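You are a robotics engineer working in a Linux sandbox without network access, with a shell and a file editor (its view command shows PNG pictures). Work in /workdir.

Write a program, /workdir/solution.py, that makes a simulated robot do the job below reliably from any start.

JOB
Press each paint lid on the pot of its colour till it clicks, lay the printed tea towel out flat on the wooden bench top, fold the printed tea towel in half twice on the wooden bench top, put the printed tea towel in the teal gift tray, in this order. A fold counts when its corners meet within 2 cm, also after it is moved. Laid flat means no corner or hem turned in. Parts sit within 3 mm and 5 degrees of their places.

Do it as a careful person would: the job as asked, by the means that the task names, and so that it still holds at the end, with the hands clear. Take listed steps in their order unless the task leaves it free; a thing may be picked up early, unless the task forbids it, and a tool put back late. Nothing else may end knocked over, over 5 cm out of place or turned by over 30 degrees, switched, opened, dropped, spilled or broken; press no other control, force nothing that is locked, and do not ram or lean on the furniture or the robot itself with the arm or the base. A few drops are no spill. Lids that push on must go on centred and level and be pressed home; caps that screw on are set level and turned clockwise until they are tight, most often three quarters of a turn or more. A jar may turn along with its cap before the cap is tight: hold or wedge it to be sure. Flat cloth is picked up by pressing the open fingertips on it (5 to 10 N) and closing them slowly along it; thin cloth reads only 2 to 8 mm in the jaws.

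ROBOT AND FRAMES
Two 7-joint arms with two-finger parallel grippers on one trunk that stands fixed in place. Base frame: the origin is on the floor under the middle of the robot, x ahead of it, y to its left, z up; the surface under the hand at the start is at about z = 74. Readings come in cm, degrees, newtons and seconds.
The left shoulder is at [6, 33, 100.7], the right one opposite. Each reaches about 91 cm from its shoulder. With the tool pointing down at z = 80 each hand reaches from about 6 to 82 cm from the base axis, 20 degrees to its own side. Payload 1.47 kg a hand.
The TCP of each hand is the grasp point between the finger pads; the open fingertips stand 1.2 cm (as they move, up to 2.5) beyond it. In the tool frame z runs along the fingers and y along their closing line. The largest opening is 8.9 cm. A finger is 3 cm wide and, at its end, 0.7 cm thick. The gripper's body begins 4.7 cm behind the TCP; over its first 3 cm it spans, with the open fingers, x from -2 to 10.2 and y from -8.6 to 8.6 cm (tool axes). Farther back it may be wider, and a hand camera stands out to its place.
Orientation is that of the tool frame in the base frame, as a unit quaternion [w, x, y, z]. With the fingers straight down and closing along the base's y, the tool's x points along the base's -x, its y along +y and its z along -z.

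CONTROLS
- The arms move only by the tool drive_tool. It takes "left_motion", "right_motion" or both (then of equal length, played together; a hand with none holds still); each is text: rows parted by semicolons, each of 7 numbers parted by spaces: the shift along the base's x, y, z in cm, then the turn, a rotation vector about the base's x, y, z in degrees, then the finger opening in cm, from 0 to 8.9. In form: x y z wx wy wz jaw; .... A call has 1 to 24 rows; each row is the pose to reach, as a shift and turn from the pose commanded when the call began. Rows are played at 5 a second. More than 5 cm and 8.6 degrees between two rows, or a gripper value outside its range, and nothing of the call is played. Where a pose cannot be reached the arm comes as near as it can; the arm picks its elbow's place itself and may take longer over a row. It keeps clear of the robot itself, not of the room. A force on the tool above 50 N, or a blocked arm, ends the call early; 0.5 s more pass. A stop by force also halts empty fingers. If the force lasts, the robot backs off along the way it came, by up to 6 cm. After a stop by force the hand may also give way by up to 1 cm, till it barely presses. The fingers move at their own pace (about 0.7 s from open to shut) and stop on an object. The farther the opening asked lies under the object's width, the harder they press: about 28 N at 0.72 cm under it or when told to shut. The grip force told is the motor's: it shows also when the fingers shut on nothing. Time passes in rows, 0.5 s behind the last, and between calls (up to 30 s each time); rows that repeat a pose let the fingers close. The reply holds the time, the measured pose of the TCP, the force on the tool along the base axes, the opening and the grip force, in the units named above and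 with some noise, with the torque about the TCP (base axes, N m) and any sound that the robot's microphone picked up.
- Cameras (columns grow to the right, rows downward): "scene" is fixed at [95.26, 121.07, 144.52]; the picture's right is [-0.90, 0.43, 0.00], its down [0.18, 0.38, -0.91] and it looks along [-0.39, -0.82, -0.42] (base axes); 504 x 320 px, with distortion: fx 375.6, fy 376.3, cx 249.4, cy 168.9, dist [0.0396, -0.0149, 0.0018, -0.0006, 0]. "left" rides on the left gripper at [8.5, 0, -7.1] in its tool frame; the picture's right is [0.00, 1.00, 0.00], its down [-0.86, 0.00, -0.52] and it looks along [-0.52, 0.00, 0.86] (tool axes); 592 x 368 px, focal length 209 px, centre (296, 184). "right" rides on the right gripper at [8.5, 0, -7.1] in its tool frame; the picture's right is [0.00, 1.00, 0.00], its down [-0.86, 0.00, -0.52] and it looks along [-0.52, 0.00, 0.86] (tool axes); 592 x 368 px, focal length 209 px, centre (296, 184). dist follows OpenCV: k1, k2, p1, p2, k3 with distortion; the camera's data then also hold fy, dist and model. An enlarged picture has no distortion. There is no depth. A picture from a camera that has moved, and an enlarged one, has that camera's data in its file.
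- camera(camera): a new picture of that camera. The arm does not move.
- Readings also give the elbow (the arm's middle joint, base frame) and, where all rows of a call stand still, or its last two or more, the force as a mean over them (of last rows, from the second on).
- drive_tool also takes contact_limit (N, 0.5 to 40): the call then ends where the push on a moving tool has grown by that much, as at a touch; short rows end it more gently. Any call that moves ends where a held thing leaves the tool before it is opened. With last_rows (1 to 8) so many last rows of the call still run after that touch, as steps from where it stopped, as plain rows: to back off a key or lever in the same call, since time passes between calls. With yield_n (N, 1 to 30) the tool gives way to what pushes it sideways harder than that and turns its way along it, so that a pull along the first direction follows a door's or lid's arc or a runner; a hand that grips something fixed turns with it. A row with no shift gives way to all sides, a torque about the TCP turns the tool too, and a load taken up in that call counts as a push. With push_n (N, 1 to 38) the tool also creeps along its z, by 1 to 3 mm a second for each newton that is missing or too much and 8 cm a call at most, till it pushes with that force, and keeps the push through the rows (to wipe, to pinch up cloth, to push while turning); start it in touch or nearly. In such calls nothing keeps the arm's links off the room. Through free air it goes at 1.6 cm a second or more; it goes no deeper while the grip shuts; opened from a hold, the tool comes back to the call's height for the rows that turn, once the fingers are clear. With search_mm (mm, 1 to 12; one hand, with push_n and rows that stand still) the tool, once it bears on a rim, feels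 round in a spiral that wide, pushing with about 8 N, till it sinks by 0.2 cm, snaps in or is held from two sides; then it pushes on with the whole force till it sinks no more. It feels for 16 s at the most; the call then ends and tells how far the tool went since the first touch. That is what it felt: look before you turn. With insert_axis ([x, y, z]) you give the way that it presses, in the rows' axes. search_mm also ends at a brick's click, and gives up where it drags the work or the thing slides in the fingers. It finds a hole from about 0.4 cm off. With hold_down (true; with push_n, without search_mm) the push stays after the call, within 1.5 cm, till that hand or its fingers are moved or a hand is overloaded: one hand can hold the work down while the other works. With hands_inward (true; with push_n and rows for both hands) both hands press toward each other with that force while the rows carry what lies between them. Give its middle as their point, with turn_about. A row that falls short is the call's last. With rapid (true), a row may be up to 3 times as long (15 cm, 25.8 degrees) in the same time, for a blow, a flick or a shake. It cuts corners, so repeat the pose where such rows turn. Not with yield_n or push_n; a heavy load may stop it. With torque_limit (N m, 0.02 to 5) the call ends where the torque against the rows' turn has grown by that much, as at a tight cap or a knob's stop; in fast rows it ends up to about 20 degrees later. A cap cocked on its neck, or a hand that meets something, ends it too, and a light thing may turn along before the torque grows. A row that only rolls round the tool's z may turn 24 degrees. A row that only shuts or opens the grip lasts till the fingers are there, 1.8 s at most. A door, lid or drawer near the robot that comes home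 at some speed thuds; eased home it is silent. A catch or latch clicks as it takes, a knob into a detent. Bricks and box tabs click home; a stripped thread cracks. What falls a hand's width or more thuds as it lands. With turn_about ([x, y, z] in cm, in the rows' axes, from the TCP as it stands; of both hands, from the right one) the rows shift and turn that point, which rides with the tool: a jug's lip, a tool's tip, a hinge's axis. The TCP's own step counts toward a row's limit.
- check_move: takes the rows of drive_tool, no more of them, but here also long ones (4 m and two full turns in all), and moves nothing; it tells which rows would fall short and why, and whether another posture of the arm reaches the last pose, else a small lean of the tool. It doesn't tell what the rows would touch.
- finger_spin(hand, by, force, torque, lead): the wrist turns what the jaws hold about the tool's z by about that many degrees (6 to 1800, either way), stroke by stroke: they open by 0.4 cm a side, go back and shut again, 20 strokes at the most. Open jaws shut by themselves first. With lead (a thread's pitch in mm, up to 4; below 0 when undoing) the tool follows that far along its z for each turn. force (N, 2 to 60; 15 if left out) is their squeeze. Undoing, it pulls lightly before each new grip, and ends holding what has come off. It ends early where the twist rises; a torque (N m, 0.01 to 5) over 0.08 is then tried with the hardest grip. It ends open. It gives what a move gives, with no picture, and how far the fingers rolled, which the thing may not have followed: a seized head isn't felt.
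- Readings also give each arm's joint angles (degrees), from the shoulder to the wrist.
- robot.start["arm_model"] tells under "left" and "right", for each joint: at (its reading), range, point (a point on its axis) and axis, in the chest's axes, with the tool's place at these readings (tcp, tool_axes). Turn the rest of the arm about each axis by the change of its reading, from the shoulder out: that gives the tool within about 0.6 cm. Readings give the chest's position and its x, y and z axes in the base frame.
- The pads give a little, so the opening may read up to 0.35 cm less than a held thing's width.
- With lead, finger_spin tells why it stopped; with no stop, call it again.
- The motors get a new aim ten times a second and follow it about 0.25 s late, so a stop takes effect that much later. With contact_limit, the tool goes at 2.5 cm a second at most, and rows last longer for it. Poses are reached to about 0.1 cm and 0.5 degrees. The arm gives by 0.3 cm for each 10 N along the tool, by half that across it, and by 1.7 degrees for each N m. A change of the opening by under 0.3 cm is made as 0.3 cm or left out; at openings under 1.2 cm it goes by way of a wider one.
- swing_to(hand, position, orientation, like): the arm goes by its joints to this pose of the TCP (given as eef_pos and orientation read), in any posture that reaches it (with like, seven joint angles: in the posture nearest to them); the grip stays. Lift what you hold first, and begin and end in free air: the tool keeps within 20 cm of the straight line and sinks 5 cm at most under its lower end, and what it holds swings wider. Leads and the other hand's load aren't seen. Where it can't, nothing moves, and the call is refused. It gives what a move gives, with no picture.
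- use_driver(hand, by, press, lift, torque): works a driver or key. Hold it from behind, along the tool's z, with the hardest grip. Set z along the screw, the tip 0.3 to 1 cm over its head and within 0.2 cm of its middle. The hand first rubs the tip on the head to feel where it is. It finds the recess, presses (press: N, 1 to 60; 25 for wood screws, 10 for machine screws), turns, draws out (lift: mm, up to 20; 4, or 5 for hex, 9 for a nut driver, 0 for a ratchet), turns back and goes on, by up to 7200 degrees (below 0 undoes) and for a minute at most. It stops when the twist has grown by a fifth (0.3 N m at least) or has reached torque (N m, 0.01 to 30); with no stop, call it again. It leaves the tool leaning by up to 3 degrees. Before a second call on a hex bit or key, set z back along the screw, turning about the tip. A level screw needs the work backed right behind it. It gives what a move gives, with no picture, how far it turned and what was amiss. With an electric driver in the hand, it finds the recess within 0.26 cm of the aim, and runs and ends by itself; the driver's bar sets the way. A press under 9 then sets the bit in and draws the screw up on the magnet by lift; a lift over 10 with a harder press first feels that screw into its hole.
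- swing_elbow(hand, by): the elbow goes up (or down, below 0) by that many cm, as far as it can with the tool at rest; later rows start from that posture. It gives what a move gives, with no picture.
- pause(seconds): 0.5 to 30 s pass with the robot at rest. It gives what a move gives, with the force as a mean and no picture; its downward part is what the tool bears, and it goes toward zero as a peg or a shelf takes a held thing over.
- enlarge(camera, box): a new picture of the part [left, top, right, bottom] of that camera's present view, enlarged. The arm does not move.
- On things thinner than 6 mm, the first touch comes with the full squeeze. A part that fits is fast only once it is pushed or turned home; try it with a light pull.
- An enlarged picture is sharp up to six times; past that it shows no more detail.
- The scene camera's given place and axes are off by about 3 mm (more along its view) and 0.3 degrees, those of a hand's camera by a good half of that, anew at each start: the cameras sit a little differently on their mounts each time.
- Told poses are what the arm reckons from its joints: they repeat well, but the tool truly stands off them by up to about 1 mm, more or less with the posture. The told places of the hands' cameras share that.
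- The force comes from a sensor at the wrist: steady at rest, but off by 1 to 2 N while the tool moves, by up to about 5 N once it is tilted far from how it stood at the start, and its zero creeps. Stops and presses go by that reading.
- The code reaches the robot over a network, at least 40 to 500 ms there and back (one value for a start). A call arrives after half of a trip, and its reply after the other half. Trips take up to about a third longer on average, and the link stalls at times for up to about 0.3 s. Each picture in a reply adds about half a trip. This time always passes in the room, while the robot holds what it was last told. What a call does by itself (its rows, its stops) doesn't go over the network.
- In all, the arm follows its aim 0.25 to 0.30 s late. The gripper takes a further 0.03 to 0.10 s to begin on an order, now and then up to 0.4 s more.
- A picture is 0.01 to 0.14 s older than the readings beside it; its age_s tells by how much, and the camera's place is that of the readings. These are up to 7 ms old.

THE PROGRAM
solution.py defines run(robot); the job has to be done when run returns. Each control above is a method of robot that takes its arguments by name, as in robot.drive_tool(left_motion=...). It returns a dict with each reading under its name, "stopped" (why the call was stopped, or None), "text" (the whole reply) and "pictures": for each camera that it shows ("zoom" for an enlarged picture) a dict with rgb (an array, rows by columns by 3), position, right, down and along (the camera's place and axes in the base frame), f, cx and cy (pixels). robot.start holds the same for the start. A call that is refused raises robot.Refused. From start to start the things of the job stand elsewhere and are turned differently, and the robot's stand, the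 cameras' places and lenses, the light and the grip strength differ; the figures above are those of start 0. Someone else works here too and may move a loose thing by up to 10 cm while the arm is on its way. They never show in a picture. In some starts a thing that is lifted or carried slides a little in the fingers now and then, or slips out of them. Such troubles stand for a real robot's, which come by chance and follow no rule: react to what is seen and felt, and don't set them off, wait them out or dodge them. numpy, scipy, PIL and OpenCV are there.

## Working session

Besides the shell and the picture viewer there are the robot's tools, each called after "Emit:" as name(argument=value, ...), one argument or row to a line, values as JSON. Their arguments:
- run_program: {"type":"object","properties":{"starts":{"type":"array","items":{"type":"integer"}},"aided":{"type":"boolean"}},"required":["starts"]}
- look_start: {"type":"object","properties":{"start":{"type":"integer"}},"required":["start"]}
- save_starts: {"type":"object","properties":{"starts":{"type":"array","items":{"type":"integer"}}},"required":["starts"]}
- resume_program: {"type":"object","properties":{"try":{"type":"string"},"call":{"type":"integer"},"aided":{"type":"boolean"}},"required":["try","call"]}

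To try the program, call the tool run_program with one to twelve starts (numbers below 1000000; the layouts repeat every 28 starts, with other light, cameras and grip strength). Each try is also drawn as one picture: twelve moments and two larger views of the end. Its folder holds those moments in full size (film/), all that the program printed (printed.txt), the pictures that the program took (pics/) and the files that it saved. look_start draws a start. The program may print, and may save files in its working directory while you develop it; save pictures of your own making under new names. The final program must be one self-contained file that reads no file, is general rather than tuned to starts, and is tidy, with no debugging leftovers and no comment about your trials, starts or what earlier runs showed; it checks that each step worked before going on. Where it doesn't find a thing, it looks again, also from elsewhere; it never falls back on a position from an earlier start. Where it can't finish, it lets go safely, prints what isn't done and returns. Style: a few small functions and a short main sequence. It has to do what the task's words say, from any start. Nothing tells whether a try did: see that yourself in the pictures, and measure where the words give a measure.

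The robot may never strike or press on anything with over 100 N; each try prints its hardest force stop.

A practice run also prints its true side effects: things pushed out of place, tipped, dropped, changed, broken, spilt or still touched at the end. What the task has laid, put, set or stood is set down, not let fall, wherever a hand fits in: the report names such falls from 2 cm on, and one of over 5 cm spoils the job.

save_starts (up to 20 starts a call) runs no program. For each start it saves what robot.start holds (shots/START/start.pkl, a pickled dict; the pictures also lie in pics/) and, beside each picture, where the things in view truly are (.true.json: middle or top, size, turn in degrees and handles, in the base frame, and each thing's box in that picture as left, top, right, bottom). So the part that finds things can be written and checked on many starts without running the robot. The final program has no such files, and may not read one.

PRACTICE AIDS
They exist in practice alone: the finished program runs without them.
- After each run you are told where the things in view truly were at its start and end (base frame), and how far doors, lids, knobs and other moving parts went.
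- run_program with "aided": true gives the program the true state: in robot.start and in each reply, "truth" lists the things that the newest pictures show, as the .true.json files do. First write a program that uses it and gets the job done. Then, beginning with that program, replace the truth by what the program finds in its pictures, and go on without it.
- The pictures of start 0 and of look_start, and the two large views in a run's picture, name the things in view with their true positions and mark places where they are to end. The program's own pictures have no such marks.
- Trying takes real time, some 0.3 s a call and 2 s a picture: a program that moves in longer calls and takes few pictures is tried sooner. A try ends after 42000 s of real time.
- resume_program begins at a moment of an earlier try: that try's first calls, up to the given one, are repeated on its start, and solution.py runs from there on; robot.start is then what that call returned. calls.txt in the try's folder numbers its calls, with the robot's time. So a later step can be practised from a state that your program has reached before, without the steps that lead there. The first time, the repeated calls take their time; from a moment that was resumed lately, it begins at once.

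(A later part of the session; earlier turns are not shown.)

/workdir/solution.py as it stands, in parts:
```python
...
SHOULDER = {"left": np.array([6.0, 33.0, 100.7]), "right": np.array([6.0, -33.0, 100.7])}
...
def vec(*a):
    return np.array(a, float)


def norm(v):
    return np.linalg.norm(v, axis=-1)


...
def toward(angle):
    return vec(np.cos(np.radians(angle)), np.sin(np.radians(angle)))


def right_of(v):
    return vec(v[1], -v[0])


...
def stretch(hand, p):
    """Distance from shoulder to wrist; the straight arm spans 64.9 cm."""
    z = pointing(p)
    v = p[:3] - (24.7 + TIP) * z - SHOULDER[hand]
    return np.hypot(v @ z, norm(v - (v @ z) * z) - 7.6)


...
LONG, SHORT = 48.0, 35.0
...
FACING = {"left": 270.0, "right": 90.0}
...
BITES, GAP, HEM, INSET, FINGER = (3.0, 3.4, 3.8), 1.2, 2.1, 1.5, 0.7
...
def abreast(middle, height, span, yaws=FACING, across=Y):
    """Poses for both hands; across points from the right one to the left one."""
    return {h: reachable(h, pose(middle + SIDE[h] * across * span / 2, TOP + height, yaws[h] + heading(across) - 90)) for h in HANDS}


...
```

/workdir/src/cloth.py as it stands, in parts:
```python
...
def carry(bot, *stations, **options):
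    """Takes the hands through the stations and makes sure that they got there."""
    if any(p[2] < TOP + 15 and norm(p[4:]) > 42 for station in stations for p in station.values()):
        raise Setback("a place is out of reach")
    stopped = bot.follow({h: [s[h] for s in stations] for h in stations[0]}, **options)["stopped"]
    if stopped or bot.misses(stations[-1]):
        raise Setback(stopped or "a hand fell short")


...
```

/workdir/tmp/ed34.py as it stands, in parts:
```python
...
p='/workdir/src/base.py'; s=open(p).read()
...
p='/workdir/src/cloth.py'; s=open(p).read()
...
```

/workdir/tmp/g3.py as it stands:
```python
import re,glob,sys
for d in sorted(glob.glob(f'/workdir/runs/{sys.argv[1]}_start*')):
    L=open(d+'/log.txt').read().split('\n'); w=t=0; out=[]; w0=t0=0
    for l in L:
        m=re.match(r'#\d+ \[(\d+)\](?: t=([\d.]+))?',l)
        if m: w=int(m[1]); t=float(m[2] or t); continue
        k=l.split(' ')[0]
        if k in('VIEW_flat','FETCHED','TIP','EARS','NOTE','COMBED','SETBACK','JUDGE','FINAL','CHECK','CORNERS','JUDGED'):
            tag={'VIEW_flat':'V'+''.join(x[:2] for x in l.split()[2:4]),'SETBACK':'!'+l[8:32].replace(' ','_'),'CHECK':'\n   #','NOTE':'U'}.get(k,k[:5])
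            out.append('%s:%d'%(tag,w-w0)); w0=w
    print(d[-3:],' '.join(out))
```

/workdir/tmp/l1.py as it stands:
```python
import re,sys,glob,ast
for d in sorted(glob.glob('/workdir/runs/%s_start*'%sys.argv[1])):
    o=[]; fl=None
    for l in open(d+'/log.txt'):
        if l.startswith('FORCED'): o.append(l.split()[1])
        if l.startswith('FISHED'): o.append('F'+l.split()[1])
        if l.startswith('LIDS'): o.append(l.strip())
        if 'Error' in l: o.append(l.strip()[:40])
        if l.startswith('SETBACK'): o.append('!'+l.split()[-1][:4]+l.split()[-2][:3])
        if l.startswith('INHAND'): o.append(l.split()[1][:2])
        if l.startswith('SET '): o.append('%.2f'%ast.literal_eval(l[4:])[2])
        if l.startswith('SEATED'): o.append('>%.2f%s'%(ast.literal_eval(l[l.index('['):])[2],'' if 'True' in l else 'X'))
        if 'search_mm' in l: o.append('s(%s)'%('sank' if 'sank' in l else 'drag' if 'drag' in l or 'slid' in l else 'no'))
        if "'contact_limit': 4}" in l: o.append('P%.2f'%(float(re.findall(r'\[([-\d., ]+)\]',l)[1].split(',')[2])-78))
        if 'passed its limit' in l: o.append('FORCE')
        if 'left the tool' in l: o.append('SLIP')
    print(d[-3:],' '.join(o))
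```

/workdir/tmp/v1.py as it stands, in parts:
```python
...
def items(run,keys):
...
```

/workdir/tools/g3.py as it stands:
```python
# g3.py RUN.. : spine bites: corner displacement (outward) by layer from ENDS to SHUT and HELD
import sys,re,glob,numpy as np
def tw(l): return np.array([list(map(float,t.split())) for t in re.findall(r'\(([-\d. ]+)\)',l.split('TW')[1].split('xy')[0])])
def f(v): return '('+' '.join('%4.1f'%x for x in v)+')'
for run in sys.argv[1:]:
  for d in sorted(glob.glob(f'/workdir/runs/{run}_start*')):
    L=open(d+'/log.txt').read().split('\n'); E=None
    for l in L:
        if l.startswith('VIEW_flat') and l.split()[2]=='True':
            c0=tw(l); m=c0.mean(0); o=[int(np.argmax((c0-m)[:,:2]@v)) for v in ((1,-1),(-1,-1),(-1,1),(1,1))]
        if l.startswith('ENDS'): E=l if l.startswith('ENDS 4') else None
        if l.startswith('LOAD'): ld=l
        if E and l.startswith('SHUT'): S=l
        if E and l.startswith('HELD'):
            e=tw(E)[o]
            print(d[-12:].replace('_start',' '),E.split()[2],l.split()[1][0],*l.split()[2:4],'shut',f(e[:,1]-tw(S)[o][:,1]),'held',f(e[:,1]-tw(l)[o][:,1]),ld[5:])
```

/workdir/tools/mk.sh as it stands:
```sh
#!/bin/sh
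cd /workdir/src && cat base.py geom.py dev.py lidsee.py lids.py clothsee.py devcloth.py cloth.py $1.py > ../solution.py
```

```bash
cd /workdir; cat > tmp/t9.py <<'E'
g={}; exec(open('/workdir/solution.py').read(),g); globals().update(g)
for edge,lane in ((32.3,-26),(32.3,-27),(32.3,-21),(27.3,-28),(22.3,-23),(32.3,-12)):
  for span in (25,28,30,32):
    length, tail = LONG - HEM, vec(max(edge + 4, 27), lane + max(0, 31 - span) / 2)
    too_far = norm(tail + (LONG, span / 2) - SHOULDER["left"][:2]) - 80
    tail[1] += np.clip(too_far, 0, 2)
    way = toward(np.clip(1.5 * (too_far - 4), 0, 4.5))
    end = tail + way * length
    ps=abreast(end + 2.7 * way, 0.85, span, FACING, -right_of(way))
    print(edge,lane,span,round(too_far,1),{h:(p[:2].round(1).tolist(),round(norm(p[4:]),1),round(stretch(h,p),1)) for h,p in ps.items()})
E
python tmp/t9.py; grep -n -E "COMBED|SETBACK|NOTE|stopped in" runs/053_start634/log.txt | grep -v contact_limit | grep -v search_mm | cut -c1-330 | head -24
```

```text
32.3 -26 25 9.6 {'left': ([83.8, -4.7], np.float64(46.0), np.float64(62.4)), 'right': ([85.7, -29.6], np.float64(24.0), np.float64(61.8))}
32.3 -26 28 9.6 {'left': ([83.7, -4.7], np.float64(46.0), np.float64(62.3)), 'right': ([85.8, -32.6], np.float64(24.0), np.float64(61.9))}
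32.3 -26 30 9.6 {'left': ([83.6, -4.7], np.float64(46.0), np.float64(62.3)), 'right': ([85.9, -34.6], np.float64(24.0), np.float64(62.0))}
32.3 -26 32 9.3 {'left': ([83.5, -4.2], np.float64(44.0), np.float64(62.3)), 'right': ([86.0, -36.1], np.float64(24.0), np.float64(62.1))}
32.3 -27 25 10.1 {'left': ([83.8, -5.7], np.float64(50.0), np.float64(62.3)), 'right': ([85.7, -30.6], np.float64(24.0), np.float64(61.8))}
32.3 -27 28 10.1 {'left': ([83.7, -5.7], np.float64(48.0), np.float64(62.5)), 'right': ([85.8, -33.6], np.float64(24.0), np.float64(61.9))}
32.3 -27 30 10.1 {'left': ([83.6, -5.7], np.float64(48.0), np.float64(62.4)), 'right': ([85.9, -35.6], np.float64(24.0), np.float64(62.0))}
32.3 -27 32 9.8 {'left': ([83.5, -5.2], np.float64(46.0), np.float64(62.4)), 'right': ([86.0, -37.1], np.float64(24.0), np.float64(62.1))}
32.3 -21 25 7.3 {'left': ([83.8, 0.3], np.float64(38.0), np.float64(62.0)), 'right': ([85.7, -24.6], np.float64(24.0), np.float64(62.2))}
32.3 -21 28 7.3 {'left': ([83.7, 0.3], np.float64(36.0), np.float64(62.4)), 'right': ([85.8, -27.6], np.float64(24.0), np.float64(62.1))}
32.3 -21 30 7.3 {'left': ([83.6, 0.3], np.float64(36.0), np.float64(62.4)), 'right': ([85.9, -29.6], np.float64(24.0), np.float64(62.0))}
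32.3 -21 32 7.0 {'left': ([83.5, 0.8], np.float64(36.0), np.float64(62.1)), 'right': ([86.0, -31.1], np.float64(24.0), np.float64(62.1))}
27.3 -28 25 6.3 {'left': ([79.1, -7.6], np.float64(34.0), np.float64(62.3)), 'right': ([80.6, -32.6], np.float64(10.0), np.float64(62.4))}
27.3 -28 28 6.3 {'left': ([79.0, -7.6], np.float64(34.0), np.float64(62.3)), 'right': ([80.6, -35.6], np.float64(12.0), np.float64(61.6))}
27.3 -28 30 6.3 {'left': ([78.9, -7.6], np.float64(34.0), np.float64(62.2)), 'right': ([80.7, -37.6], np.float64(12.0), np.float64(61.8))}
27.3 -28 32 6.0 {'left': ([79.0, -7.5], np.float64(34.0), np.float64(62.2)), 'right': ([80.7, -39.4], np.float64(12.0), np.float64(61.9))}
22.3 -23 25 0.0 {'left': ([75.6, -7.5], np.float64(26.0), np.float64(61.8)), 'right': ([75.6, -32.5], np.float64(0.0), np.float64(62.1))}
22.3 -23 28 0.0 {'left': ([75.6, -7.5], np.float64(26.0), np.float64(61.8)), 'right': ([75.6, -35.5], np.float64(0.0), np.float64(62.2))}
22.3 -23 30 0.0 {'left': ([75.6, -7.5], np.float64(26.0), np.float64(61.8)), 'right': ([75.6, -37.5], np.float64(0.0), np.float64(62.3))}
22.3 -23 32 -0.2 {'left': ([75.6, -7.0], np.float64(24.0), np.float64(62.3)), 'right': ([75.6, -39.0], np.float64(0.0), np.float64(62.4))}
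32.3 -12 25 3.7 {'left': ([84.9, 5.5], np.float64(34.0), np.float64(62.3)), 'right': ([84.9, -19.5], np.float64(24.0), np.float64(62.1))}
32.3 -12 28 3.7 {'left': ([84.9, 5.5], np.float64(34.0), np.float64(62.3)), 'right': ([84.9, -22.5], np.float64(22.0), np.float64(62.4))}
32.3 -12 30 3.7 {'left': ([84.9, 5.5], np.float64(34.0), np.float64(62.3)), 'right': ([84.9, -24.5], np.float64(22.0), np.float64(62.1))}
32.3 -12 32 3.5 {'left': ([84.9, 6.0], np.float64(34.0), np.float64(62.1)), 'right': ([84.9, -26.0], np.float64(22.0), np.float64(62.0))}
80:SETBACK green the lid sits askew in the fingers
287:#230 [925] t=362.6  r n=2 [52.87, -35.62, 76.53, 121.33, -0.37, -0.19] F[-0.3, -0.2, 0.0] w0.04 j7=60 |  stopped in row 2 (right hand): the held thing left the tool; the commanded pose is now the measured one 
309:NOTE U33.3/-0.4/0.01
314:COMBED [36.0, -24.29] TW (82.2 -37.1 0.3) (51.4 -35.9 0.1) (83.4 -3.1 1.8) (57.5 -15.7 0.1) xy 45.8 xyz 45.9 open 0.44 top 3.9
371:NOTE U28.4/8.3/0.18
376:COMBED [36.0, -24.29] TW (35.9 -38.3 1.1) (39.1 -17.3 0.5) (86.5 -7.2 1.1) (84.7 -35.6 0.5) xy 59.4 xyz 59.4 open 0.79 top 1.9
403:NOTE U25.5/4.2/0.01
406:#310 [1844] t=509.6  l n=12 [79.19, -8.23, 80.91, 274.88, 65.91, -34.29] F[0.0, -1.0, 0.3] w0.20 j7=51 | r n=12 [80.41, -33.55, 77.88, 94.45, 20.39, 0.14] F[-0.3, 1.8, 0.2] w0.20 j7=88 |  stopped in row 9 (left hand): the arm was blocked (forearm on something outside); the commanded pose is now the measured one ['left hand o
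407:SETBACK stopped in row 9 (left hand): the arm was blocked (forearm on something outside); the commanded pose is now the measured one ['spread', 'comb_out', 'set_down', 'carry']
470:NOTE U30.7/6.8/0.00
475:COMBED [36.0, -24.29] TW (35.9 -31.5 0.5) (45.8 -15.9 1.2) (87.1 -8.5 0.1) (84.0 -38.1 0.5) xy 56.1 xyz 56.1 open 0.65 top 3.2
502:#375 [2500] t=625.2  l n=1 [46.04, -10.02, 100.99, 270.16, 0.08, 0.41] F[-0.1, 0.3, 0.7] w0.20 j7=110 | r n=1 [46.05, -38.6, 101.0, 90.0, 0.16, 0.0] F[-0.7, 0.5, 0.1] w0.00 j7=78 |  stopped in row 1 (right hand): the held thing left the tool; the commanded pose is now the measured one ['hardest press of base, trunk or arm so
503:SETBACK stopped in row 1 (right hand): the held thing left the tool; the commanded pose is now the measured one ['spread', 'pull_taut', 'carry']
593:NOTE U32.1/4.3/-0.06
598:COMBED [36.0, -24.29] TW (85.8 -36.8 1.4) (82.1 -3.2 1.0) (33.6 -8.3 1.3) (37.4 -42.8 0.7) xy 59.7 xyz 59.7 open 0.99 top 1.4
629:NOTE U30.9/7.7/0.01
634:COMBED [36.0, -24.29] TW (37.8 -41.1 0.1) (35.6 -6.3 0.1) (84.3 -2.7 0.1) (85.8 -35.8 1.5) xy 60.3 xyz 60.3 open 0.98 top 1.5
751:SETBACK gross fold 2 ['finish', 'GROSS2']
815:NOTE U33.3/-0.2/0.01
820:COMBED [36.0, -24.29] TW (79.7 -1.6 5.0) (52.2 -2.0 0.3) (54.5 -50.4 1.9) (80.4 -38.2 0.1) xy 54.9 xyz 55.0 open 0.81 top 6.2
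878:NOTE U33.3/-0.1/0.00
883:COMBED [36.0, -24.29] TW (79.4 -2.7 1.4) (74.0 -7.3 0.2) (52.1 -39.2 1.6) (86.1 -41.7 0.1) xy 45.6 xyz 45.6 open 0.6 top 4.3
960:NOTE U33.3/0.2/0.00
965:COMBED [36.0, -24.29] TW (64.2 -21.4 0.1) (78.9 -3.4 5.2) (59.6 -37.5 0.5) (86.8 -40.0 0.3) xy 39.2 xyz 39.5 open 0.31 top 6.5
```

```bash
cd /workdir; sed -i 's/norm(p\[4:\]) > 42 for/norm(p[4:]) > 56 for/' src/cloth.py; sh tools/mk.sh dry; for k in 2 4 6 11 13 16 18 21 23; do echo "== $k $(python tmp/t7.py $k | grep -E "WARN|DONE|Error|Setback|File|SETBACK" | cut -c1-120 | head -5 | tr '\n' ';')"; done
```

```text
== 2 DONE;
== 4 DONE;
== 6 DONE;
== 11 DONE;
== 13 DONE;
== 16 DONE;
== 18 DONE;
== 21 DONE;
== 23 DONE;
```

```bash
cd /workdir; sh tools/mk.sh e30; python -c "import ast;ast.parse(open('solution.py').read())"; cp -r src src_056
```

```text
(no output)
```

Emit:
run_program(
  starts=[645,646,648,650,651,653,655,657,659,662,663,669],
  aided=true,
)

```text
start 645: the program ran to its end; ended at 1407 s after 784 calls; force stops 0; side effects: none; picture: runs/056_start645/film.png
truly, at the start (base frame, cm): red paint lid middle [42.4, -52.3, 75.5], turned -168.0 degrees; yellow paint lid middle [56.9, -65.4, 74.6], turned -110.0 degrees; green paint lid middle [33.5, -46.1, 74.6], turned -35.0 degrees; blue paint lid middle [44.1, -61.1, 74.6], turned 162.0 degrees; orange paint lid middle [50.0, -47.0, 75.5], turned 10.0 degrees; black paint lid middle [43.1, -36.4, 74.6], turned -105.0 degrees; printed tea towel middle [77.2, 37.0, 76.0], its own corners [[81.7, 43.6, 74.1], [74.3, 42.7, 74.1], [78.6, 38.8, 74.8], [80.2, 42.9, 75.3]], 21% lying open; wooden bench top top [72.3, -12.8, 74.0], turned 90.0 degrees; towel tray top [44.8, 27.6, 74.4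], turned -88.0 degrees; teal gift tray middle [44.8, 27.6, 75.7], turned -88.0 degrees; lid board middle [46.3, -49.8, 74.4], turned -90.0 degrees
truly, at the end (base frame, cm): red paint lid middle [62.6, -43.3, 78.0], turned 152.0 degrees; yellow paint lid middle [62.6, -48.7, 78.0], turned -111.0 degrees; green paint lid middle [62.6, -54.1, 78.0], turned -36.0 degrees; blue paint lid middle [68.0, -43.3, 78.0], turned 162.0 degrees; orange paint lid middle [68.0, -48.7, 78.0], turned -41.0 degrees; black paint lid middle [68.0, -54.1, 78.0], turned -105.0 degrees; printed tea towel middle [39.3, -11.4, 75.2], its own corners [[39.3, 11.4, 79.3], [53.5, -0.1, 74.1], [45.5, -25.7, 74.1], [47.0, -20.1, 74.1]], 34% lying open; wooden bench top top [72.3, -12.8, 74.0], turned 90.0 degrees; towel tray top [44.8, 27.6, 74.4], turned -88.0 degrees; teal gift tray middle [44.8, 27.6, 75.7], turned -88.0 degrees
Folding anew: the corners lie about 3.5 cm apart

start 646: the program ran to its end; ended at 1353 s after 742 calls; force stops 0; side effects: none; picture: runs/056_start646/film.png
truly, at the start (base frame, cm): red paint lid middle [26.0, -60.3, 75.2], turned 143.0 degrees; yellow paint lid middle [38.0, -43.4, 74.6], turned -95.0 degrees; green paint lid middle [26.8, -41.7, 74.6], turned 40.0 degrees; blue paint lid middle [32.7, -57.0, 75.5], turned 116.0 degrees; orange paint lid middle [43.4, -58.9, 75.5], turned -80.0 degrees; black paint lid middle [30.3, -72.3, 74.6], turned 141.0 degrees; printed tea towel middle [63.6, 24.0, 76.0], its own corners [[70.3, 28.4, 74.1], [63.1, 30.4, 74.1], [65.6, 25.1, 74.8], [68.6, 28.4, 75.2]], 21% lying open; wooden bench top top [62.3, -22.8, 74.0], turned 90.0 degrees; towel tray top [36.3, 16.3,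 74.4], turned -92.0 degrees; teal gift tray middle [36.3, 16.3, 75.7], turned -92.0 degrees; lid board middle [36.3, -59.8, 74.4], turned -90.0 degrees
truly, at the end (base frame, cm): red paint lid middle [51.8, -53.2, 78.0], turned 144.0 degrees; yellow paint lid middle [52.0, -58.5, 78.0], turned -93.0 degrees; green paint lid middle [52.3, -63.9, 78.0], turned 46.0 degrees; blue paint lid middle [57.1, -52.9, 78.0], turned 167.0 degrees; orange paint lid middle [57.4, -58.3, 78.0], turned -82.0 degrees; black paint lid middle [57.7, -63.7, 78.0], turned 137.0 degrees; printed tea towel middle [51.4, -23.2, 74.2], its own corners [[26.2, -40.8, 74.3], [26.5, -6.5, 74.1], [74.9, -6.9, 74.1], [74.3, -39.3, 75.1]], 99% lying open; wooden bench top top [62.3, -22.8, 74.0], turned 90.0 degrees; towel tray top [36.3, 16.3, 74.4], turned -92.0 degrees
Folding anew: the corners lie about 3.2 cm apart
Folding anew: the corners lie about 4.0 cm apart

start 648: the program ran to its end; ended at 1415 s after 804 calls; force stops 0; side effects: none; picture: runs/056_start648/film.png
truly, at the start (base frame, cm): red paint lid middle [57.3, -68.1, 74.6], turned 81.0 degrees; yellow paint lid middle [45.7, -68.9, 74.6], turned -160.0 degrees; green paint lid middle [34.9, -58.0, 75.5], turned 90.0 degrees; blue paint lid middle [51.5, -39.7, 74.6], turned -115.0 degrees; orange paint lid middle [50.6, -51.9, 75.5], turned 167.0 degrees; black paint lid middle [41.9, -59.1, 75.5], turned -93.0 degrees; printed tea towel middle [67.7, 31.5, 76.0], its own corners [[72.5, 37.9, 74.1], [65.1, 37.4, 74.1], [69.1, 33.1, 74.7], [71.0, 37.3, 75.3]], 21% lying open; wooden bench top top [67.3, -17.8, 74.0], turned 90.0 degrees; towel tray top [40.8, 24.3, 74.4], turned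 -94.0 degrees; lid board middle [41.3, -54.8, 74.4], turned -90.0 degrees; teal gift tray middle [40.8, 24.3, 75.7], turned -94.0 degrees; paint set middle [60.3, -53.8, 76.1], turned -90.0 degrees
truly, at the end (base frame, cm): red paint lid middle [57.6, -48.4, 78.0], turned 82.0 degrees; yellow paint lid middle [57.6, -53.8, 78.0], turned -159.0 degrees; green paint lid middle [57.6, -59.2, 78.0], turned 109.0 degrees; blue paint lid middle [63.0, -48.4, 78.0], turned -152.0 degrees; orange paint lid middle [63.0, -53.8, 78.0], turned -141.0 degrees; black paint lid middle [63.0, -59.2, 78.0], turned -4.0 degrees; printed tea towel middle [40.2, 24.6, 74.9], its own corners [[49.0, 36.2, 74.5], [49.6, 35.5, 75.0], [48.3, 36.2, 75.1], [49.8, 34.3, 75.1]], 25% lying open; wooden bench top top [67.3, -17.8, 74.0], turned 90.0 degrees; towel tray top [40.8, 24.3, 74.4], turned -94.0 degrees; teal gift tray middle [40.8, 24.3, 75.7], turned -94.0 degrees
Folding anew: the corners lie about 3.6 cm apart

start 650: the program ran to its end; ended at 1379 s after 758 calls; force stops 1, the hardest at 52 N; side effects: none; picture: runs/056_start650/film.png
truly, at the start (base frame, cm): red paint lid middle [61.5, -53.4, 74.6], turned -180.0 degrees; yellow paint lid middle [40.4, -39.6, 75.5], turned -97.0 degrees; green paint lid middle [38.9, -57.2, 74.6], turned 34.0 degrees; blue paint lid middle [36.2, -49.6, 74.6], turned 92.0 degrees; orange paint lid middle [48.3, -34.8, 75.5], turned 59.0 degrees; black paint lid middle [48.6, -16.5, 74.6], turned 7.0 degrees; printed tea towel middle [73.3, 43.2, 76.0], its own corners [[77.4, 50.0, 74.1], [70.1, 48.8, 74.1], [74.6, 45.1, 74.8], [75.9, 49.2, 75.2]], 21% lying open; wooden bench top top [72.3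, -2.8, 74.0], turned 90.0 degrees; towel tray top [45.7, 36.4, 74.4], turned -88.0 degrees; teal gift tray middle [45.7, 36.4, 75.7], turned -88.0 degrees; lid board middle [47.5, -38.4, 74.4], turned -87.0 degrees; paint set middle [65.3, -38.8, 76.1], turned -90.0 degrees
truly, at the end (base frame, cm): red paint lid middle [62.3, -33.5, 78.0], turned -179.0 degrees; yellow paint lid middle [62.4, -38.9, 78.0], turned -97.0 degrees; green paint lid middle [62.4, -44.3, 78.0], turned 37.0 degrees; blue paint lid middle [67.7, -33.4, 78.0], turned 92.0 degrees; orange paint lid middle [67.8, -38.8, 78.0], turned 138.0 degrees; black paint lid middle [67.8, -44.2, 78.0], turned 8.0 degrees; printed tea towel middle [67.3, -17.9, 76.3], its own corners [[68.8, -18.6, 74.3], [62.4, -22.8, 76.3], [58.2, -14.6, 74.1], [59.3, -24.1, 74.1]], 18% lying open; wooden bench top top [72.3, -2.8, 74.0], turned 90.0 degrees; towel tray top [45.7, 36.4, 74.4], turned -88.0 degrees; teal gift tray middle [45.7, 36.4, 75.7], turned -88.0 degrees

start 651: the program ran to its end; ended at 1346 s after 707 calls; force stops 0; side effects: none; picture: runs/056_start651/film.png
truly, at the start (base frame, cm): red paint lid middle [56.6, -78.6, 74.6], turned 113.0 degrees; yellow paint lid middle [36.4, -53.1, 74.6], turned 44.0 degrees; green paint lid middle [43.4, -80.9, 74.6], turned 101.0 degrees; blue paint lid middle [45.4, -61.9, 75.5], turned 69.0 degrees; orange paint lid middle [35.4, -60.8, 75.5], turned 28.0 degrees; black paint lid middle [30.9, -71.1, 75.1], turned 18.0 degrees; printed tea towel middle [69.6, 17.8, 76.0], its own corners [[73.3, 24.9, 74.1], [66.0, 23.2, 74.1], [70.7, 19.8, 74.8], [71.8, 24.1, 75.3]], 21% lying open; wooden bench top top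 [67.3, -27.8, 74.0], turned 90.0 degrees; towel tray top [42.1, 11.2, 74.4], turned -91.0 degrees; teal gift tray middle [42.1, 11.2, 75.7], turned -91.0 degrees; lid board middle [41.3, -64.8, 74.4], turned -90.0 degrees
truly, at the end (base frame, cm): red paint lid middle [57.6, -58.4, 78.0], turned 113.0 degrees; yellow paint lid middle [57.6, -63.8, 78.0], turned 45.0 degrees; green paint lid middle [57.6, -69.2, 78.0], turned 104.0 degrees; blue paint lid middle [63.0, -58.4, 78.0], turned 129.0 degrees; orange paint lid middle [63.0, -63.8, 78.0], turned 18.0 degrees; black paint lid middle [63.0, -69.2, 78.0], turned -21.0 degrees; printed tea towel middle [57.9, -23.0, 74.4], its own corners [[30.7, -37.9, 74.7], [38.7, -4.9, 74.1], [79.3, -9.2, 74.1], [78.1, -37.8, 75.1]], 84% lying open; wooden bench top top [67.3, -27.8, 74.0], turned 90.0 degrees; towel tray top [42.1, 11.2, 74.4], turned -91.0 degrees
Folding anew: the corners lie about 4.7 cm apart

start 653: the program ran to its end; ended at 1357 s after 740 calls; force stops 0; side effects: none; picture: runs/056_start653/film.png
truly, at the start (base frame, cm): red paint lid middle [44.3, -63.0, 75.5], turned 71.0 degrees; yellow paint lid middle [48.0, -39.2, 74.6], turned 84.0 degrees; green paint lid middle [23.8, -69.1, 74.6], turned 23.0 degrees; blue paint lid middle [40.3, -48.4, 74.6], turned 20.0 degrees; orange paint lid middle [41.5, -76.2, 74.6], turned -25.0 degrees; black paint lid middle [32.9, -72.7, 74.6], turned 174.0 degrees; printed tea towel middle [63.1, 25.0, 76.0], its own corners [[66.6, 32.2, 74.1], [59.4, 30.3, 74.1], [64.2, 27.0, 74.8], [65.2, 31.4, 75.3]], 21% lying open; wooden bench top top [62.3, -22.8, 74.0], turned 90.0 degrees; towel tray top [35.2, 19.1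, 74.4], turned -90.0 degrees; teal gift tray middle [35.2, 19.1, 75.7], turned -90.0 degrees
truly, at the end (base frame, cm): red paint lid middle [52.0, -52.8, 78.0], turned 141.0 degrees; yellow paint lid middle [51.9, -58.2, 78.0], turned 84.0 degrees; green paint lid middle [51.8, -63.6, 78.0], turned 21.0 degrees; blue paint lid middle [57.4, -52.9, 78.0], turned 19.0 degrees; orange paint lid middle [57.3, -58.3, 78.0], turned -28.0 degrees; black paint lid middle [57.2, -63.7, 78.0], turned 172.0 degrees; printed tea towel middle [57.6, -23.4, 74.3], its own corners [[75.1, -1.5, 75.1], [40.9, -2.3, 74.1], [41.3, -29.6, 74.2], [74.3, -31.6, 74.4]], 76% lying open; wooden bench top top [62.3, -22.8, 74.0], turned 90.0 degrees; towel tray top [35.2, 19.1, 74.4], turned -90.0 degrees

start 655: the program ran to its end; ended at 1394 s after 843 calls; force stops 0; side effects: none; picture: runs/056_start655/film.png
truly, at the start (base frame, cm): red paint lid middle [45.0, -50.0, 75.3], turned 109.0 degrees; yellow paint lid middle [32.2, -60.9, 75.2], turned 73.0 degrees; green paint lid middle [45.7, -72.8, 74.6], turned -126.0 degrees; blue paint lid middle [38.8, -50.3, 75.2], turned -159.0 degrees; orange paint lid middle [37.4, -75.2, 74.6], turned -5.0 degrees; black paint lid middle [37.7, -41.4, 74.6], turned -41.0 degrees; printed tea towel middle [66.4, 24.3, 76.0], its own corners [[72.1, 30.0, 74.1], [64.7, 30.5, 74.1], [68.1, 25.9, 74.8], [70.5, 29.6, 75.3]], 21% lying open; wooden bench top top [67.3, -22.8, 74.0], turned 90.0 degrees; towel tray top [41.7, 15.7, 74.4], turned -90.0 degrees; teal gift tray middle [41.7, 15.7, 75.7], turned -90.0 degrees; lid board middle [42.4, -57.4, 74.4], turned -81.0 degrees
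truly, at the end (base frame, cm): red paint lid middle [57.6, -53.1, 78.0], turned -167.0 degrees; yellow paint lid middle [57.6, -58.5, 78.0], turned 61.0 degrees; green paint lid middle [57.5, -63.9, 78.0], turned -127.0 degrees; blue paint lid middle [63.0, -53.2, 78.0], turned -62.0 degrees; orange paint lid middle [63.0, -58.6, 78.0], turned -6.0 degrees; black paint lid middle [62.9, -64.0, 78.0], turned -41.0 degrees; printed tea towel middle [58.0, -19.0, 74.3], its own corners [[74.4, -7.4, 74.1], [78.9, -37.9, 75.6], [31.3, -32.0, 74.1], [38.3, -0.4, 75.1]], 93% lying open; wooden bench top top [67.3, -22.8, 74.0], turned 90.0 degrees; towel tray top [41.7, 15.7, 74.4], turned -90.0 degrees
Folding anew: the corners lie about 4.0 cm apart
Folding anew: the corners lie about 4.0 cm apart

start 657: the program ran to its end; ended at 1419 s after 805 calls; force stops 0; side effects: none; picture: runs/056_start657/film.png
truly, at the start (base frame, cm): red paint lid middle [44.7, -54.8, 74.6], turned -45.0 degrees; yellow paint lid middle [22.2, -28.8, 74.6], turned -169.0 degrees; green paint lid middle [29.9, -46.0, 75.5], turned -41.0 degrees; blue paint lid middle [31.4, -27.4, 74.6], turned 94.0 degrees; orange paint lid middle [29.6, -53.0, 74.6], turned 85.0 degrees; black paint lid middle [32.6, -37.2, 75.5], turned -173.0 degrees; printed tea towel middle [63.6, 40.9, 76.0], its own corners [[66.8, 48.2, 74.1], [59.8, 46.1, 74.1], [64.6, 43.0, 74.8], [65.5, 47.3, 75.3]], 21% lying open; wooden bench top top [62.3, -2.8, 74.0], turned 90.0 degrees; towel tray top [36.1, 39.4, 74.4], turned -94.0 degrees; paint set middle [55.3, -38.8, 76.1], turned -90.0 degrees; lid board middle [36.3, -39.8, 74.4], turned -90.0 degrees; teal gift tray middle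 [36.1, 39.4, 75.7], turned -94.0 degrees
truly, at the end (base frame, cm): red paint lid middle [51.2, -33.0, 78.0], turned -47.0 degrees; yellow paint lid middle [51.1, -38.4, 78.0], turned 180.0 degrees; green paint lid middle [51.0, -43.8, 78.0], turned 16.0 degrees; blue paint lid middle [56.6, -33.1, 78.0], turned 94.0 degrees; orange paint lid middle [56.5, -38.5, 78.0], turned 83.0 degrees; black paint lid middle [56.4, -43.9, 78.0], turned -118.0 degrees; printed tea towel middle [61.0, -2.0, 74.5], its own corners [[39.6, -23.8, 74.1], [70.0, -15.0, 75.0], [77.8, 20.5, 74.1], [54.7, 18.9, 74.6]], 80% lying open; wooden bench top top [62.3, -2.8, 74.0], turned 90.0 degrees; towel tray top [36.1, 39.5, 74.4], turned -94.0 degrees
Folding anew: the corners lie about 3.0 cm apart

start 659: the program ran to its end; ended at 1664 s after 856 calls; force stops 0; side effects: none; picture: runs/056_start659/film.png
truly, at the start (base frame, cm): red paint lid middle [41.8, -10.6, 74.6], turned 68.0 degrees; yellow paint lid middle [41.8, -30.1, 75.5], turned 25.0 degrees; green paint lid middle [31.5, -47.5, 74.6], turned 105.0 degrees; blue paint lid middle [47.7, -38.9, 75.5], turned -3.0 degrees; orange paint lid middle [42.7, -49.3, 74.6], turned 27.0 degrees; black paint lid middle [29.0, -29.9, 74.6], turned 145.0 degrees; printed tea towel middle [70.8, 49.2, 76.0], its own corners [[76.7, 54.6, 74.1], [69.4, 55.4, 74.1], [72.6, 50.6, 74.8], [75.1, 54.3, 75.3]], 21% lying open; wooden bench top top [67.3, 2.2, 74.0], turned 90.0 degrees; towel tray top [41.2, 42.2, 74.4], turned -91.0 degrees; teal gift tray middle [41.2, 42.2, 75.7], turned -91.0 degrees; lid board middle [40.6, -34.1, 74.4], turned -94.0 degrees; paint set middle [60.3, -33.8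, 76.1], turned -90.0 degrees
truly, at the end (base frame, cm): red paint lid middle [57.3, -27.8, 78.0], turned 64.0 degrees; yellow paint lid middle [56.9, -33.2, 78.0], turned -59.0 degrees; green paint lid middle [56.4, -38.5, 78.0], turned 102.0 degrees; blue paint lid middle [62.7, -28.2, 78.0], turned 65.0 degrees; orange paint lid middle [62.2, -33.6, 78.0], turned 25.0 degrees; black paint lid middle [61.8, -39.0, 78.0], turned 158.0 degrees; printed tea towel middle [41.6, 42.3, 74.8], its own corners [[47.6, 55.8, 75.1], [50.2, 53.9, 74.5], [49.5, 53.6, 74.8], [49.2, 53.8, 76.0]], 27% lying open; wooden bench top top [67.3, 2.2, 74.0], turned 90.0 degrees; towel tray top [41.3, 42.2, 74.4], turned -91.0 degrees; teal gift tray middle [41.3, 42.2, 75.7], turned -91.0 degrees
Folding anew: the corners lie about 4.1 cm apart
Folding anew: the corners lie about 4.6 cm apart
Folding anew: the corners lie about 3.9 cm apart

start 662: the program ran to its end; ended at 1320 s after 744 calls; force stops 0; side effects: none; picture: runs/056_start662/film.png
truly, at the start (base frame, cm): red paint lid middle [53.4, -44.2, 74.6], turned -120.0 degrees; yellow paint lid middle [51.8, -64.5, 75.5], turned -77.0 degrees; green paint lid middle [36.7, -58.7, 75.1], turned 150.0 degrees; blue paint lid middle [39.2, -77.6, 74.6], turned -121.0 degrees; orange paint lid middle [45.3, -69.0, 75.5], turned -90.0 degrees; black paint lid middle [53.4, -81.5, 74.6], turned -89.0 degrees; printed tea towel middle [72.6, 19.3, 76.0], its own corners [[79.5, 23.3, 74.1], [72.5, 25.7, 74.1], [74.6, 20.3, 74.8], [77.9, 23.4, 75.2]], 21% lying open; wooden bench top top [72.3, -27.8, 74.0], turned 90.0 degrees; towel tray top [46.3, 12.8, 74.4], turned -94.0 degrees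; teal gift tray middle [46.3, 12.8, 75.7], turned -94.0 degrees
truly, at the end (base frame, cm): red paint lid middle [62.7, -56.3, 78.0], turned -124.0 degrees; yellow paint lid middle [62.4, -61.6, 78.0], turned -79.0 degrees; green paint lid middle [62.0, -67.0, 78.0], turned -171.0 degrees; blue paint lid middle [68.1, -56.6, 78.0], turned -121.0 degrees; orange paint lid middle [67.8, -62.0, 78.0], turned -9.0 degrees; black paint lid middle [67.4, -67.4, 78.0], turned -85.0 degrees; printed tea towel middle [58.9, -23.6, 74.3], its own corners [[85.6, -36.9, 75.0], [81.3, -9.4, 74.3], [35.6, -19.9, 74.5], [36.9, -42.6, 74.1]], 85% lying open; wooden bench top top [72.3, -27.8, 74.0], turned 90.0 degrees; towel tray top [46.3, 12.8, 74.4], turned -94.0 degrees

start 663: the program ran to its end; ended at 1549 s after 868 calls; force stops 0; side effects: none; picture: runs/056_start663/film.png
truly, at the start (base frame, cm): red paint lid middle [46.3, -76.1, 74.6], turned 106.0 degrees; yellow paint lid middle [54.7, -57.6, 75.5], turned 90.0 degrees; green paint lid middle [50.7, -40.5, 74.6], turned -174.0 degrees; blue paint lid middle [32.6, -57.3, 74.6], turned 56.0 degrees; orange paint lid middle [54.8, -74.5, 74.6], turned 47.0 degrees; black paint lid middle [43.4, -41.0, 74.6], turned 154.0 degrees; printed tea towel middle [73.8, 23.8, 76.0], its own corners [[77.4, 30.9, 74.1], [70.2, 29.2, 74.1], [75.0, 25.8, 74.8], [76.0, 30.1, 75.2]], 21% lying open; wooden bench top top [72.3, -22.8, 74.0], turned 90.0 degrees; towel tray top [45.0, 17.9, 74.4], turned -92.0 degrees; teal gift tray middle [45.0, 17.9, 75.7], turned -92.0 degrees
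truly, at the end (base frame, cm): red paint lid middle [62.3, -53.1, 78.0], turned 104.0 degrees; yellow paint lid middle [62.2, -58.5, 78.0], turned 75.0 degrees; green paint lid middle [62.0, -63.9, 78.0], turned -172.0 degrees; blue paint lid middle [67.7, -53.3, 78.0], turned 45.0 degrees; orange paint lid middle [67.5, -58.7, 78.0], turned 46.0 degrees; black paint lid middle [67.4, -64.1, 78.0], turned 154.0 degrees; printed tea towel middle [50.0, -12.7, 74.5], its own corners [[63.3, -19.2, 74.6], [61.0, -18.9, 74.5], [62.8, -17.3, 75.0], [62.7, -18.5, 74.3]], 26% lying open; wooden bench top top [72.3, -22.8, 74.0], turned 90.0 degrees; towel tray top [45.0, 17.9, 74.4], turned -92.0 degrees; teal gift tray middle [45.0, 17.9, 75.7], turned -92.0 degrees
Folding anew: the corners lie about 3.7 cm apart
Folding anew: the corners lie about 3.5 cm apart
Folding anew: the fingers did not get the whole edge

start 669: the program ran to its end; ended at 1702 s after 1009 calls; force stops 0; side effects: none; picture: runs/056_start669/film.png
truly, at the start (base frame, cm): red paint lid middle [54.8, -43.3, 75.5], turned -3.0 degrees; yellow paint lid middle [40.5, -25.8, 74.6], turned -162.0 degrees; green paint lid middle [47.1, -43.0, 75.5], turned 147.0 degrees; blue paint lid middle [49.2, -54.5, 74.6], turned -170.0 degrees; orange paint lid middle [41.4, -56.8, 74.6], turned 84.0 degrees; black paint lid middle [40.8, -46.7, 75.3], turned 82.0 degrees; printed tea towel middle [76.2, 46.7, 76.0], its own corners [[81.1, 53.1, 74.1], [73.6, 52.7, 74.1], [77.7, 48.5, 74.8], [79.5, 52.5, 75.3]], 21% lying open; wooden bench top top [72.3, -2.8, 74.0], turned 90.0 degrees; towel tray top [44.9, 37.5, 74.4], turned -88.0 degrees; teal gift tray middle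 [44.9, 37.5, 75.7], turned -88.0 degrees; lid board middle [46.3, -39.8, 74.4], turned -90.0 degrees
truly, at the end (base frame, cm): red paint lid middle [62.7, -33.2, 78.0], turned 53.0 degrees; yellow paint lid middle [62.3, -38.6, 78.0], turned -172.0 degrees; green paint lid middle [62.0, -44.0, 78.0], turned -143.0 degrees; blue paint lid middle [68.1, -33.5, 78.0], turned -170.0 degrees; orange paint lid middle [67.7, -38.9, 78.0], turned 83.0 degrees; black paint lid middle [82.3, 2.2, 74.6], turned 168.0 degrees; printed tea towel middle [45.1, 36.0, 74.9], its own corners [[54.4, 47.5, 74.5], [52.0, 48.0, 75.3], [54.4, 47.0, 75.1], [54.5, 46.8, 74.7]], 26% lying open; wooden bench top top [72.3, -2.8, 74.0], turned 90.0 degrees; towel tray top [44.9, 37.5, 74.4], turned -88.0 degrees; teal gift tray middle [44.9, 37.5, 75.7], turned -88.0 degrees
Folding anew: the corners lie about 3.3 cm apart
Folding anew: the corners lie about 3.1 cm apart
```

```bash
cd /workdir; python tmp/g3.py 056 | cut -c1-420
```

```text
645 VFaNo:234 FETCH:163 TIP:156 EARS:161 EARS:190 !the_fingers_did_not_get_:0 VFaNo:25 TIP:389 TIP:251 EARS:171 !stopped_in_row_11_(right:103 VFaNo:69 TIP:140 EARS:133 EARS:142 U:76 COMBE:81 VFa90:8 !stopped_in_row_1_(left_h:56 VFaFa:56 TIP:175 EARS:114 U:80 COMBE:65 VTr90:8 U:64 COMBE:65 VTr90:5 U:63 COMBE:68 VTr90:6 CORNE:110 JUDGE:186 !the_corners_lie_about_3.:84 VFaNo:8 TIP:129 EARS:115 U:76 COMBE:84 VFa90:5 U:62
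646 !red_the_lid_sits_askew_i:28 !green_the_fingers_did_no:109 !orange_the_pot_is_not_to:65 VFaNo:193 FETCH:142 TIP:160 EARS:147 U:103 COMBE:75 VFaNo:7 TIP:160 EARS:163 U:117 COMBE:104 VFa22:6 U:72 COMBE:83 VTr90:7 CORNE:129 JUDGE:183 !the_corners_lie_about_3.:78 VFaNo:9 TIP:525 TIP:226 EARS:134 U:76 COMBE:81 VFa90:6 U:57 COMBE:63 VTr90:8 CORNE:100 !the_corners_lie_about_4.:178 VFaNo:9 TIP:109 EARS:114 EARS:129 U:97 
648 !orange_the_lid_sits_aske:119 !blue_the_lid_slipped_out:64 VFaNo:86 FETCH:161 TIP:272 EARS:140 U:86 COMBE:79 VFa90:6 U:77 COMBE:84 VTr90:6 CORNE:188 JUDGE:229 !the_corners_lie_about_3.:61 VFaNo:12 TIP:319 EARS:146 EARS:147 U:82 COMBE:84 VFaNo:8 TIP:249 EARS:127 U:81 COMBE:75 VFa90:8 U:53 COMBE:64 VFa90:5 U:48 COMBE:64 VFa90:8 U:66 COMBE:62 VFaFa:5 TIP:112 EARS:123 U:85 COMBE:72 VFaNo:8 TIP:106 EARS:104 EARS:203 !
650 !green_the_fingers_did_no:79 VFaNo:184 FETCH:162 TIP:249 EARS:154 !stopped_in_row_15_(left_:91 VFaNo:61 TIP:624 EARS:147 U:127 COMBE:96 VFaNo:6 TIP:141 EARS:128 U:93 COMBE:84 VFaNo:7 TIP:115 EARS:131 EARS:131 U:78 COMBE:62 VFa90:8 U:63 COMBE:66 VTr90:6 CORNE:92 JUDGE:170 JUDGE:86 FINAL:275 VFaNo:5 FETCH:124 TIP:100 EARS:103 !stopped_in_row_10_(left_:107 VFaNo:78 TIP:210 TIP:299 EARS:120 !stopped_in_row_8_(left_h:
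651 !orange_the_fingers_did_n:147 !black_the_lid_sits_askew:104 VFaNo:61 FETCH:158 TIP:190 EARS:180 !stopped_in_row_13_(left_:154 VFaNo:50 TIP:401 TIP:408 EARS:158 U:108 COMBE:84 VFa90:6 U:67 COMBE:71 VTr90:6 CORNE:113 JUDGE:190 JUDGE:115 !the_corners_lie_about_4.:315 VFaNo:11 FETCH:135 TIP:445 !a_hand_fell_short_['spre:24 VFaNo:48 TIP:295 TIP:311 EARS:150 U:105 COMBE:90 VFaNo:6 TIP:269 EARS:165 U:96 COMBE:93 VFa90:6
653 VFaNo:291 FETCH:130 TIP:338 EARS:154 U:100 COMBE:96 VFaNo:6 TIP:204 EARS:136 U:103 COMBE:97 VFaNo:7 TIP:169 EARS:145 EARS:148 !the_fingers_did_not_get_:0 VFaNo:22 TIP:132 EARS:123 U:87 COMBE:79 VFa90:9 U:60 COMBE:73 VFa90:5 U:55 COMBE:60 VFa90:7 U:59 COMBE:71 VTrFa:5 CORNE:92 JUDGE:161 JUDGE:115 FINAL:485 VFaNo:5 FETCH:85 TIP:111 EARS:129 U:87 COMBE:87 VFaNo:5 TIP:153 EARS:136 EARS:135 U:85 COMBE:83 VFa90:5 !stop
655 !red_the_lid_sits_askew_i:27 !yellow_the_lid_sits_aske:58 !blue_the_lid_sits_askew_:122 !blue_the_lid_slipped_out:22 VFaNo:84 FETCH:163 TIP:152 EARS:145 U:92 COMBE:69 VFa90:5 U:73 COMBE:80 VTr90:8 CORNE:182 !the_corners_lie_about_4.:231 VFaNo:10 TIP:195 EARS:158 EARS:149 U:100 COMBE:80 VFaNo:9 TIP:214 EARS:132 EARS:63 U:86 COMBE:79 VFaNo:11 TIP:112 TIP:54 EARS:112 EARS:56 U:77 COMBE:76 VFaNo:5 TIP:178 EARS:124 U:
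657 !yellow_the_fingers_did_n:85 !yellow_the_fingers_did_n:18 !yellow_the_fingers_did_n:16 VFaNo:296 FETCH:117 TIP:132 EARS:148 U:110 COMBE:89 VFa90:6 U:59 COMBE:85 VFa90:6 U:77 COMBE:82 VTr90:8 CORNE:125 JUDGE:232 JUDGE:117 !the_corners_lie_about_3.:304 VFaNo:9 FETCH:149 TIP:272 EARS:117 EARS:135 !the_fingers_did_not_get_:0 VFaNo:35 TIP:197 EARS:127 U:84 COMBE:70 VFa90:5 !stopped_in_row_1_(left_h:61 VFaFa:51 TIP:218
659 VFaNo:349 FETCH:156 TIP:376 EARS:179 U:126 COMBE:110 VTr90:9 U:87 COMBE:78 VTr90:9 CORNE:152 JUDGE:219 JUDGE:116 !the_corners_lie_about_4.:410 VFaNo:11 FETCH:120 TIP:141 TIP:262 TIP:188 EARS:132 U:99 COMBE:85 VFaNo:11 TIP:238 EARS:112 U:69 COMBE:55 VFa90:5 U:57 COMBE:70 VTr90:9 CORNE:115 JUDGE:214 !the_corners_lie_about_4.:123 VFaNo:10 TIP:296 EARS:143 U:77 COMBE:91 VFa22:13 U:96 COMBE:83 VTr90:8 CORNE:116 JUDGE:
662 !green_the_lid_sits_askew:145 VFaNo:233 FETCH:141 TIP:137 EARS:129 U:115 COMBE:85 VFa90:6 U:65 COMBE:80 VTr90:6 CORNE:125 JUDGE:203 JUDGE:174 FINAL:602 VFaNo:5 FETCH:134 TIP:295 TIP:165 TIP:147 EARS:110 EARS:192 !the_fingers_did_not_get_:0 VFaNo:34 TIP:282 TIP:295 TIP:195 EARS:146 EARS:177 U:104 COMBE:102 VFaNo:5 TIP:165 TIP:203 EARS:143 EARS:147 U:95 COMBE:67 VFa90:5
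663 VFaNo:280 FETCH:152 TIP:157 EARS:172 U:116 COMBE:83 VFa90:8 U:63 COMBE:82 VFa90:6 U:80 COMBE:85 VTr90:8 CORNE:140 JUDGE:352 JUDGE:118 !the_corners_lie_about_3.:377 VFaNo:9 FETCH:134 TIP:263 EARS:125 U:79 COMBE:82 VFa90:6 U:65 COMBE:66 VTr90:6 CORNE:115 JUDGE:184 JUDGE:115 !the_corners_lie_about_3.:253 VFaNo:9 FETCH:168 TIP:270 TIP:312 EARS:130 EARS:178 U:113 COMBE:79 VFa90:8 U:62 COMBE:69 VTr90:5 U:71 COMBE:73 VT
669 !yellow_the_fingers_did_n:49 !black_the_lid_sits_askew:278 !black_the_lid_sits_askew:28 !black_the_lid_sits_askew:29 !black_the_fingers_did_no:18 !black_the_lid_sits_askew:31 !black_the_lid_sits_askew:26 !black_the_lid_sits_askew:24 !black_the_lid_sits_askew:28 !black_the_lid_sits_askew:29 !black_the_fingers_did_no:19 !black_the_lid_sits_askew:19 VFaNo:16 FETCH:183 TIP:178 EARS:163 EARS:200 U:118 COMBE:98 VFaNo:6
```

```bash
cd /workdir; python tmp/l1.py 056 | cut -c1-520
```

```text
645 re 0.01 >0.01 P0.72 ye 0.05 >0.05 P0.73 gr 0.05 >0.05 P0.70 or 0.06 >0.06 P0.71 bl 0.02 >0.02 P0.70 bl -0.00 >-0.00 P0.70 LIDS set() 6 226.48 !'tak['s SLIP !'car'la SLIP SLIP !'car'pu SLIP !2.7top !'tak['s raise TimeoutError("late") TimeoutError: late
646 re !fingthe re 0.52 s(no) >-0.03 P0.73 ye -0.00 >-0.00 P0.76 !lidthe gr 0.42 s(sank) >-0.08 P0.76 !seenbe or 0.01 >0.01 P0.75 bl 0.47 s(no) >-0.05 P0.76 bl 0.50 s(no) >-0.12 P0.75 LIDS set() 6 389.73 !2.4top !3.0top !'tak['s raise TimeoutError("late") TimeoutError: late
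648 re 0.02 >0.02 P0.71 ye 0.05 >0.05 P0.72 gr 0.02 >0.02 P0.70 or !fingthe or 0.04 >0.04 P0.70 SLIP !outsli bl 0.05 >0.05 P0.71 bl 0.15 >0.15 P0.71 LIDS set() 6 260.97 !3.1top !'tak['s raise TimeoutError("late") TimeoutError: late
650 re 0.04 >0.04 P0.73 ye 0.08 >0.08 P0.73 !lidthe gr 0.03 >0.03 P0.70 or 0.49 s(sank) >-0.03 P0.68 bl 0.06 >0.06 P0.71 bl 0.43 s(no) >-0.09 P0.70 LIDS set() 6 258.03 SLIP !'car'la SLIP SLIP !'car'la SLIP SLIP !'car'la SLIP FORCE !'car'la FORCE raise TimeoutError("late") TimeoutError: late
651 re 0.01 >0.01 P0.68 ye -0.01 >-0.01 P0.70 gr -0.00 >-0.00 P0.67 !lidthe or 0.02 >0.02 P0.68 bl 0.45 s(sank) >-0.04 P0.68 bl !fingthe bl 0.03 >0.03 P0.69 LIDS set() 6 306.06 SLIP !'car'la SLIP !3.0top !'car'st raise TimeoutError("late") TimeoutError: late
653 re 0.01 >0.01 P0.72 ye 0.37 s(no) >-0.06 P0.68 gr -0.00 >-0.00 P0.71 or 0.37 s(no) >-0.06 P0.70 bl -0.00 >-0.00 P0.70 bl 0.48 s(sank) >-0.05 P0.70 LIDS set() 6 286.55 !'tak['s SLIP !'car'pu SLIP raise TimeoutError("late") TimeoutError: late
655 re !fingthe re 0.37 s(sank) >-0.18 P0.60 ye !fingthe ye 0.08 >0.08 P0.57 gr -0.03 >-0.03 P0.57 or -0.04 >-0.04 P0.58 bl !fingthe SLIP SLIP !outsli bl 0.29 >0.29 P0.54 bl 0.16 >0.16 P0.55 LIDS set() 6 308.24 !2.2top !5.0top !'tak['s raise TimeoutError("late") TimeoutError: late
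657 re 0.47 s(no) >-0.06 P0.78 !lidthe !lidthe !lidthe ye 0.51 s(no) >0.02 P0.70 gr 0.48 s(no) >-0.08 P0.72 or 0.53 s(no) >0.04 P0.69 bl 0.06 >0.06 P0.71 bl 0.10 >0.10 P0.70 LIDS set() 6 407.5 !2.3top !'tak['s SLIP !'car'pu SLIP !'tak['s raise TimeoutError("late") TimeoutError: late
659 re 0.13 >0.13 P0.74 ye 0.49 s(no) >-0.04 P0.73 gr 0.58 s(no) >0.05 P0.73 or 0.20 >0.20 P0.75 bl 0.05 >0.05 P0.74 bl 0.59 s(no) >0.11 P0.74 LIDS set() 6 343.22 !3.1top !1.9top !2.7top raise TimeoutError("late") TimeoutError: late
662 re 0.48 s(no) >-0.10 P0.68 ye 0.50 s(no) >-0.04 P0.69 gr !fingthe gr 0.43 s(sank) >-0.12 P0.68 or 0.02 >0.02 P0.67 bl 0.43 s(no) >-0.10 P0.68 bl 0.53 s(no) >0.03 P0.68 LIDS set() 6 373.48 !'tak['s raise TimeoutError("late") TimeoutError: late
663 re -0.01 >-0.01 P0.70 ye 0.39 s(no) >-0.20 P0.71 gr 0.49 s(sank) >-0.20 P0.68 bl 0.03 >0.03 P0.71 or 0.02 >0.02 P0.70 bl 0.05 >0.05 P0.71 LIDS set() 6 273.95 !2.9top !2.9top !2.6top raise TimeoutError("late") TimeoutError: late
669 re 0.02 >0.02 P0.66 !lidthe ye 0.05 >0.05 P0.67 gr 0.44 s(no) >-0.06 P0.67 or 0.01 >0.01 P0.66 bl 0.02 >0.02 P0.66 bl 0.31 >0.31 P1.51 bl !fingthe bl !fingthe bl !fingthe !lidthe bl !fingthe bl !fingthe bl !fingthe bl !fingthe bl !fingthe !lidthe bl !fingthe LIDS {'black'} 5 589.94 !2.9top !3.5top raise TimeoutError("late") TimeoutError: late
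```

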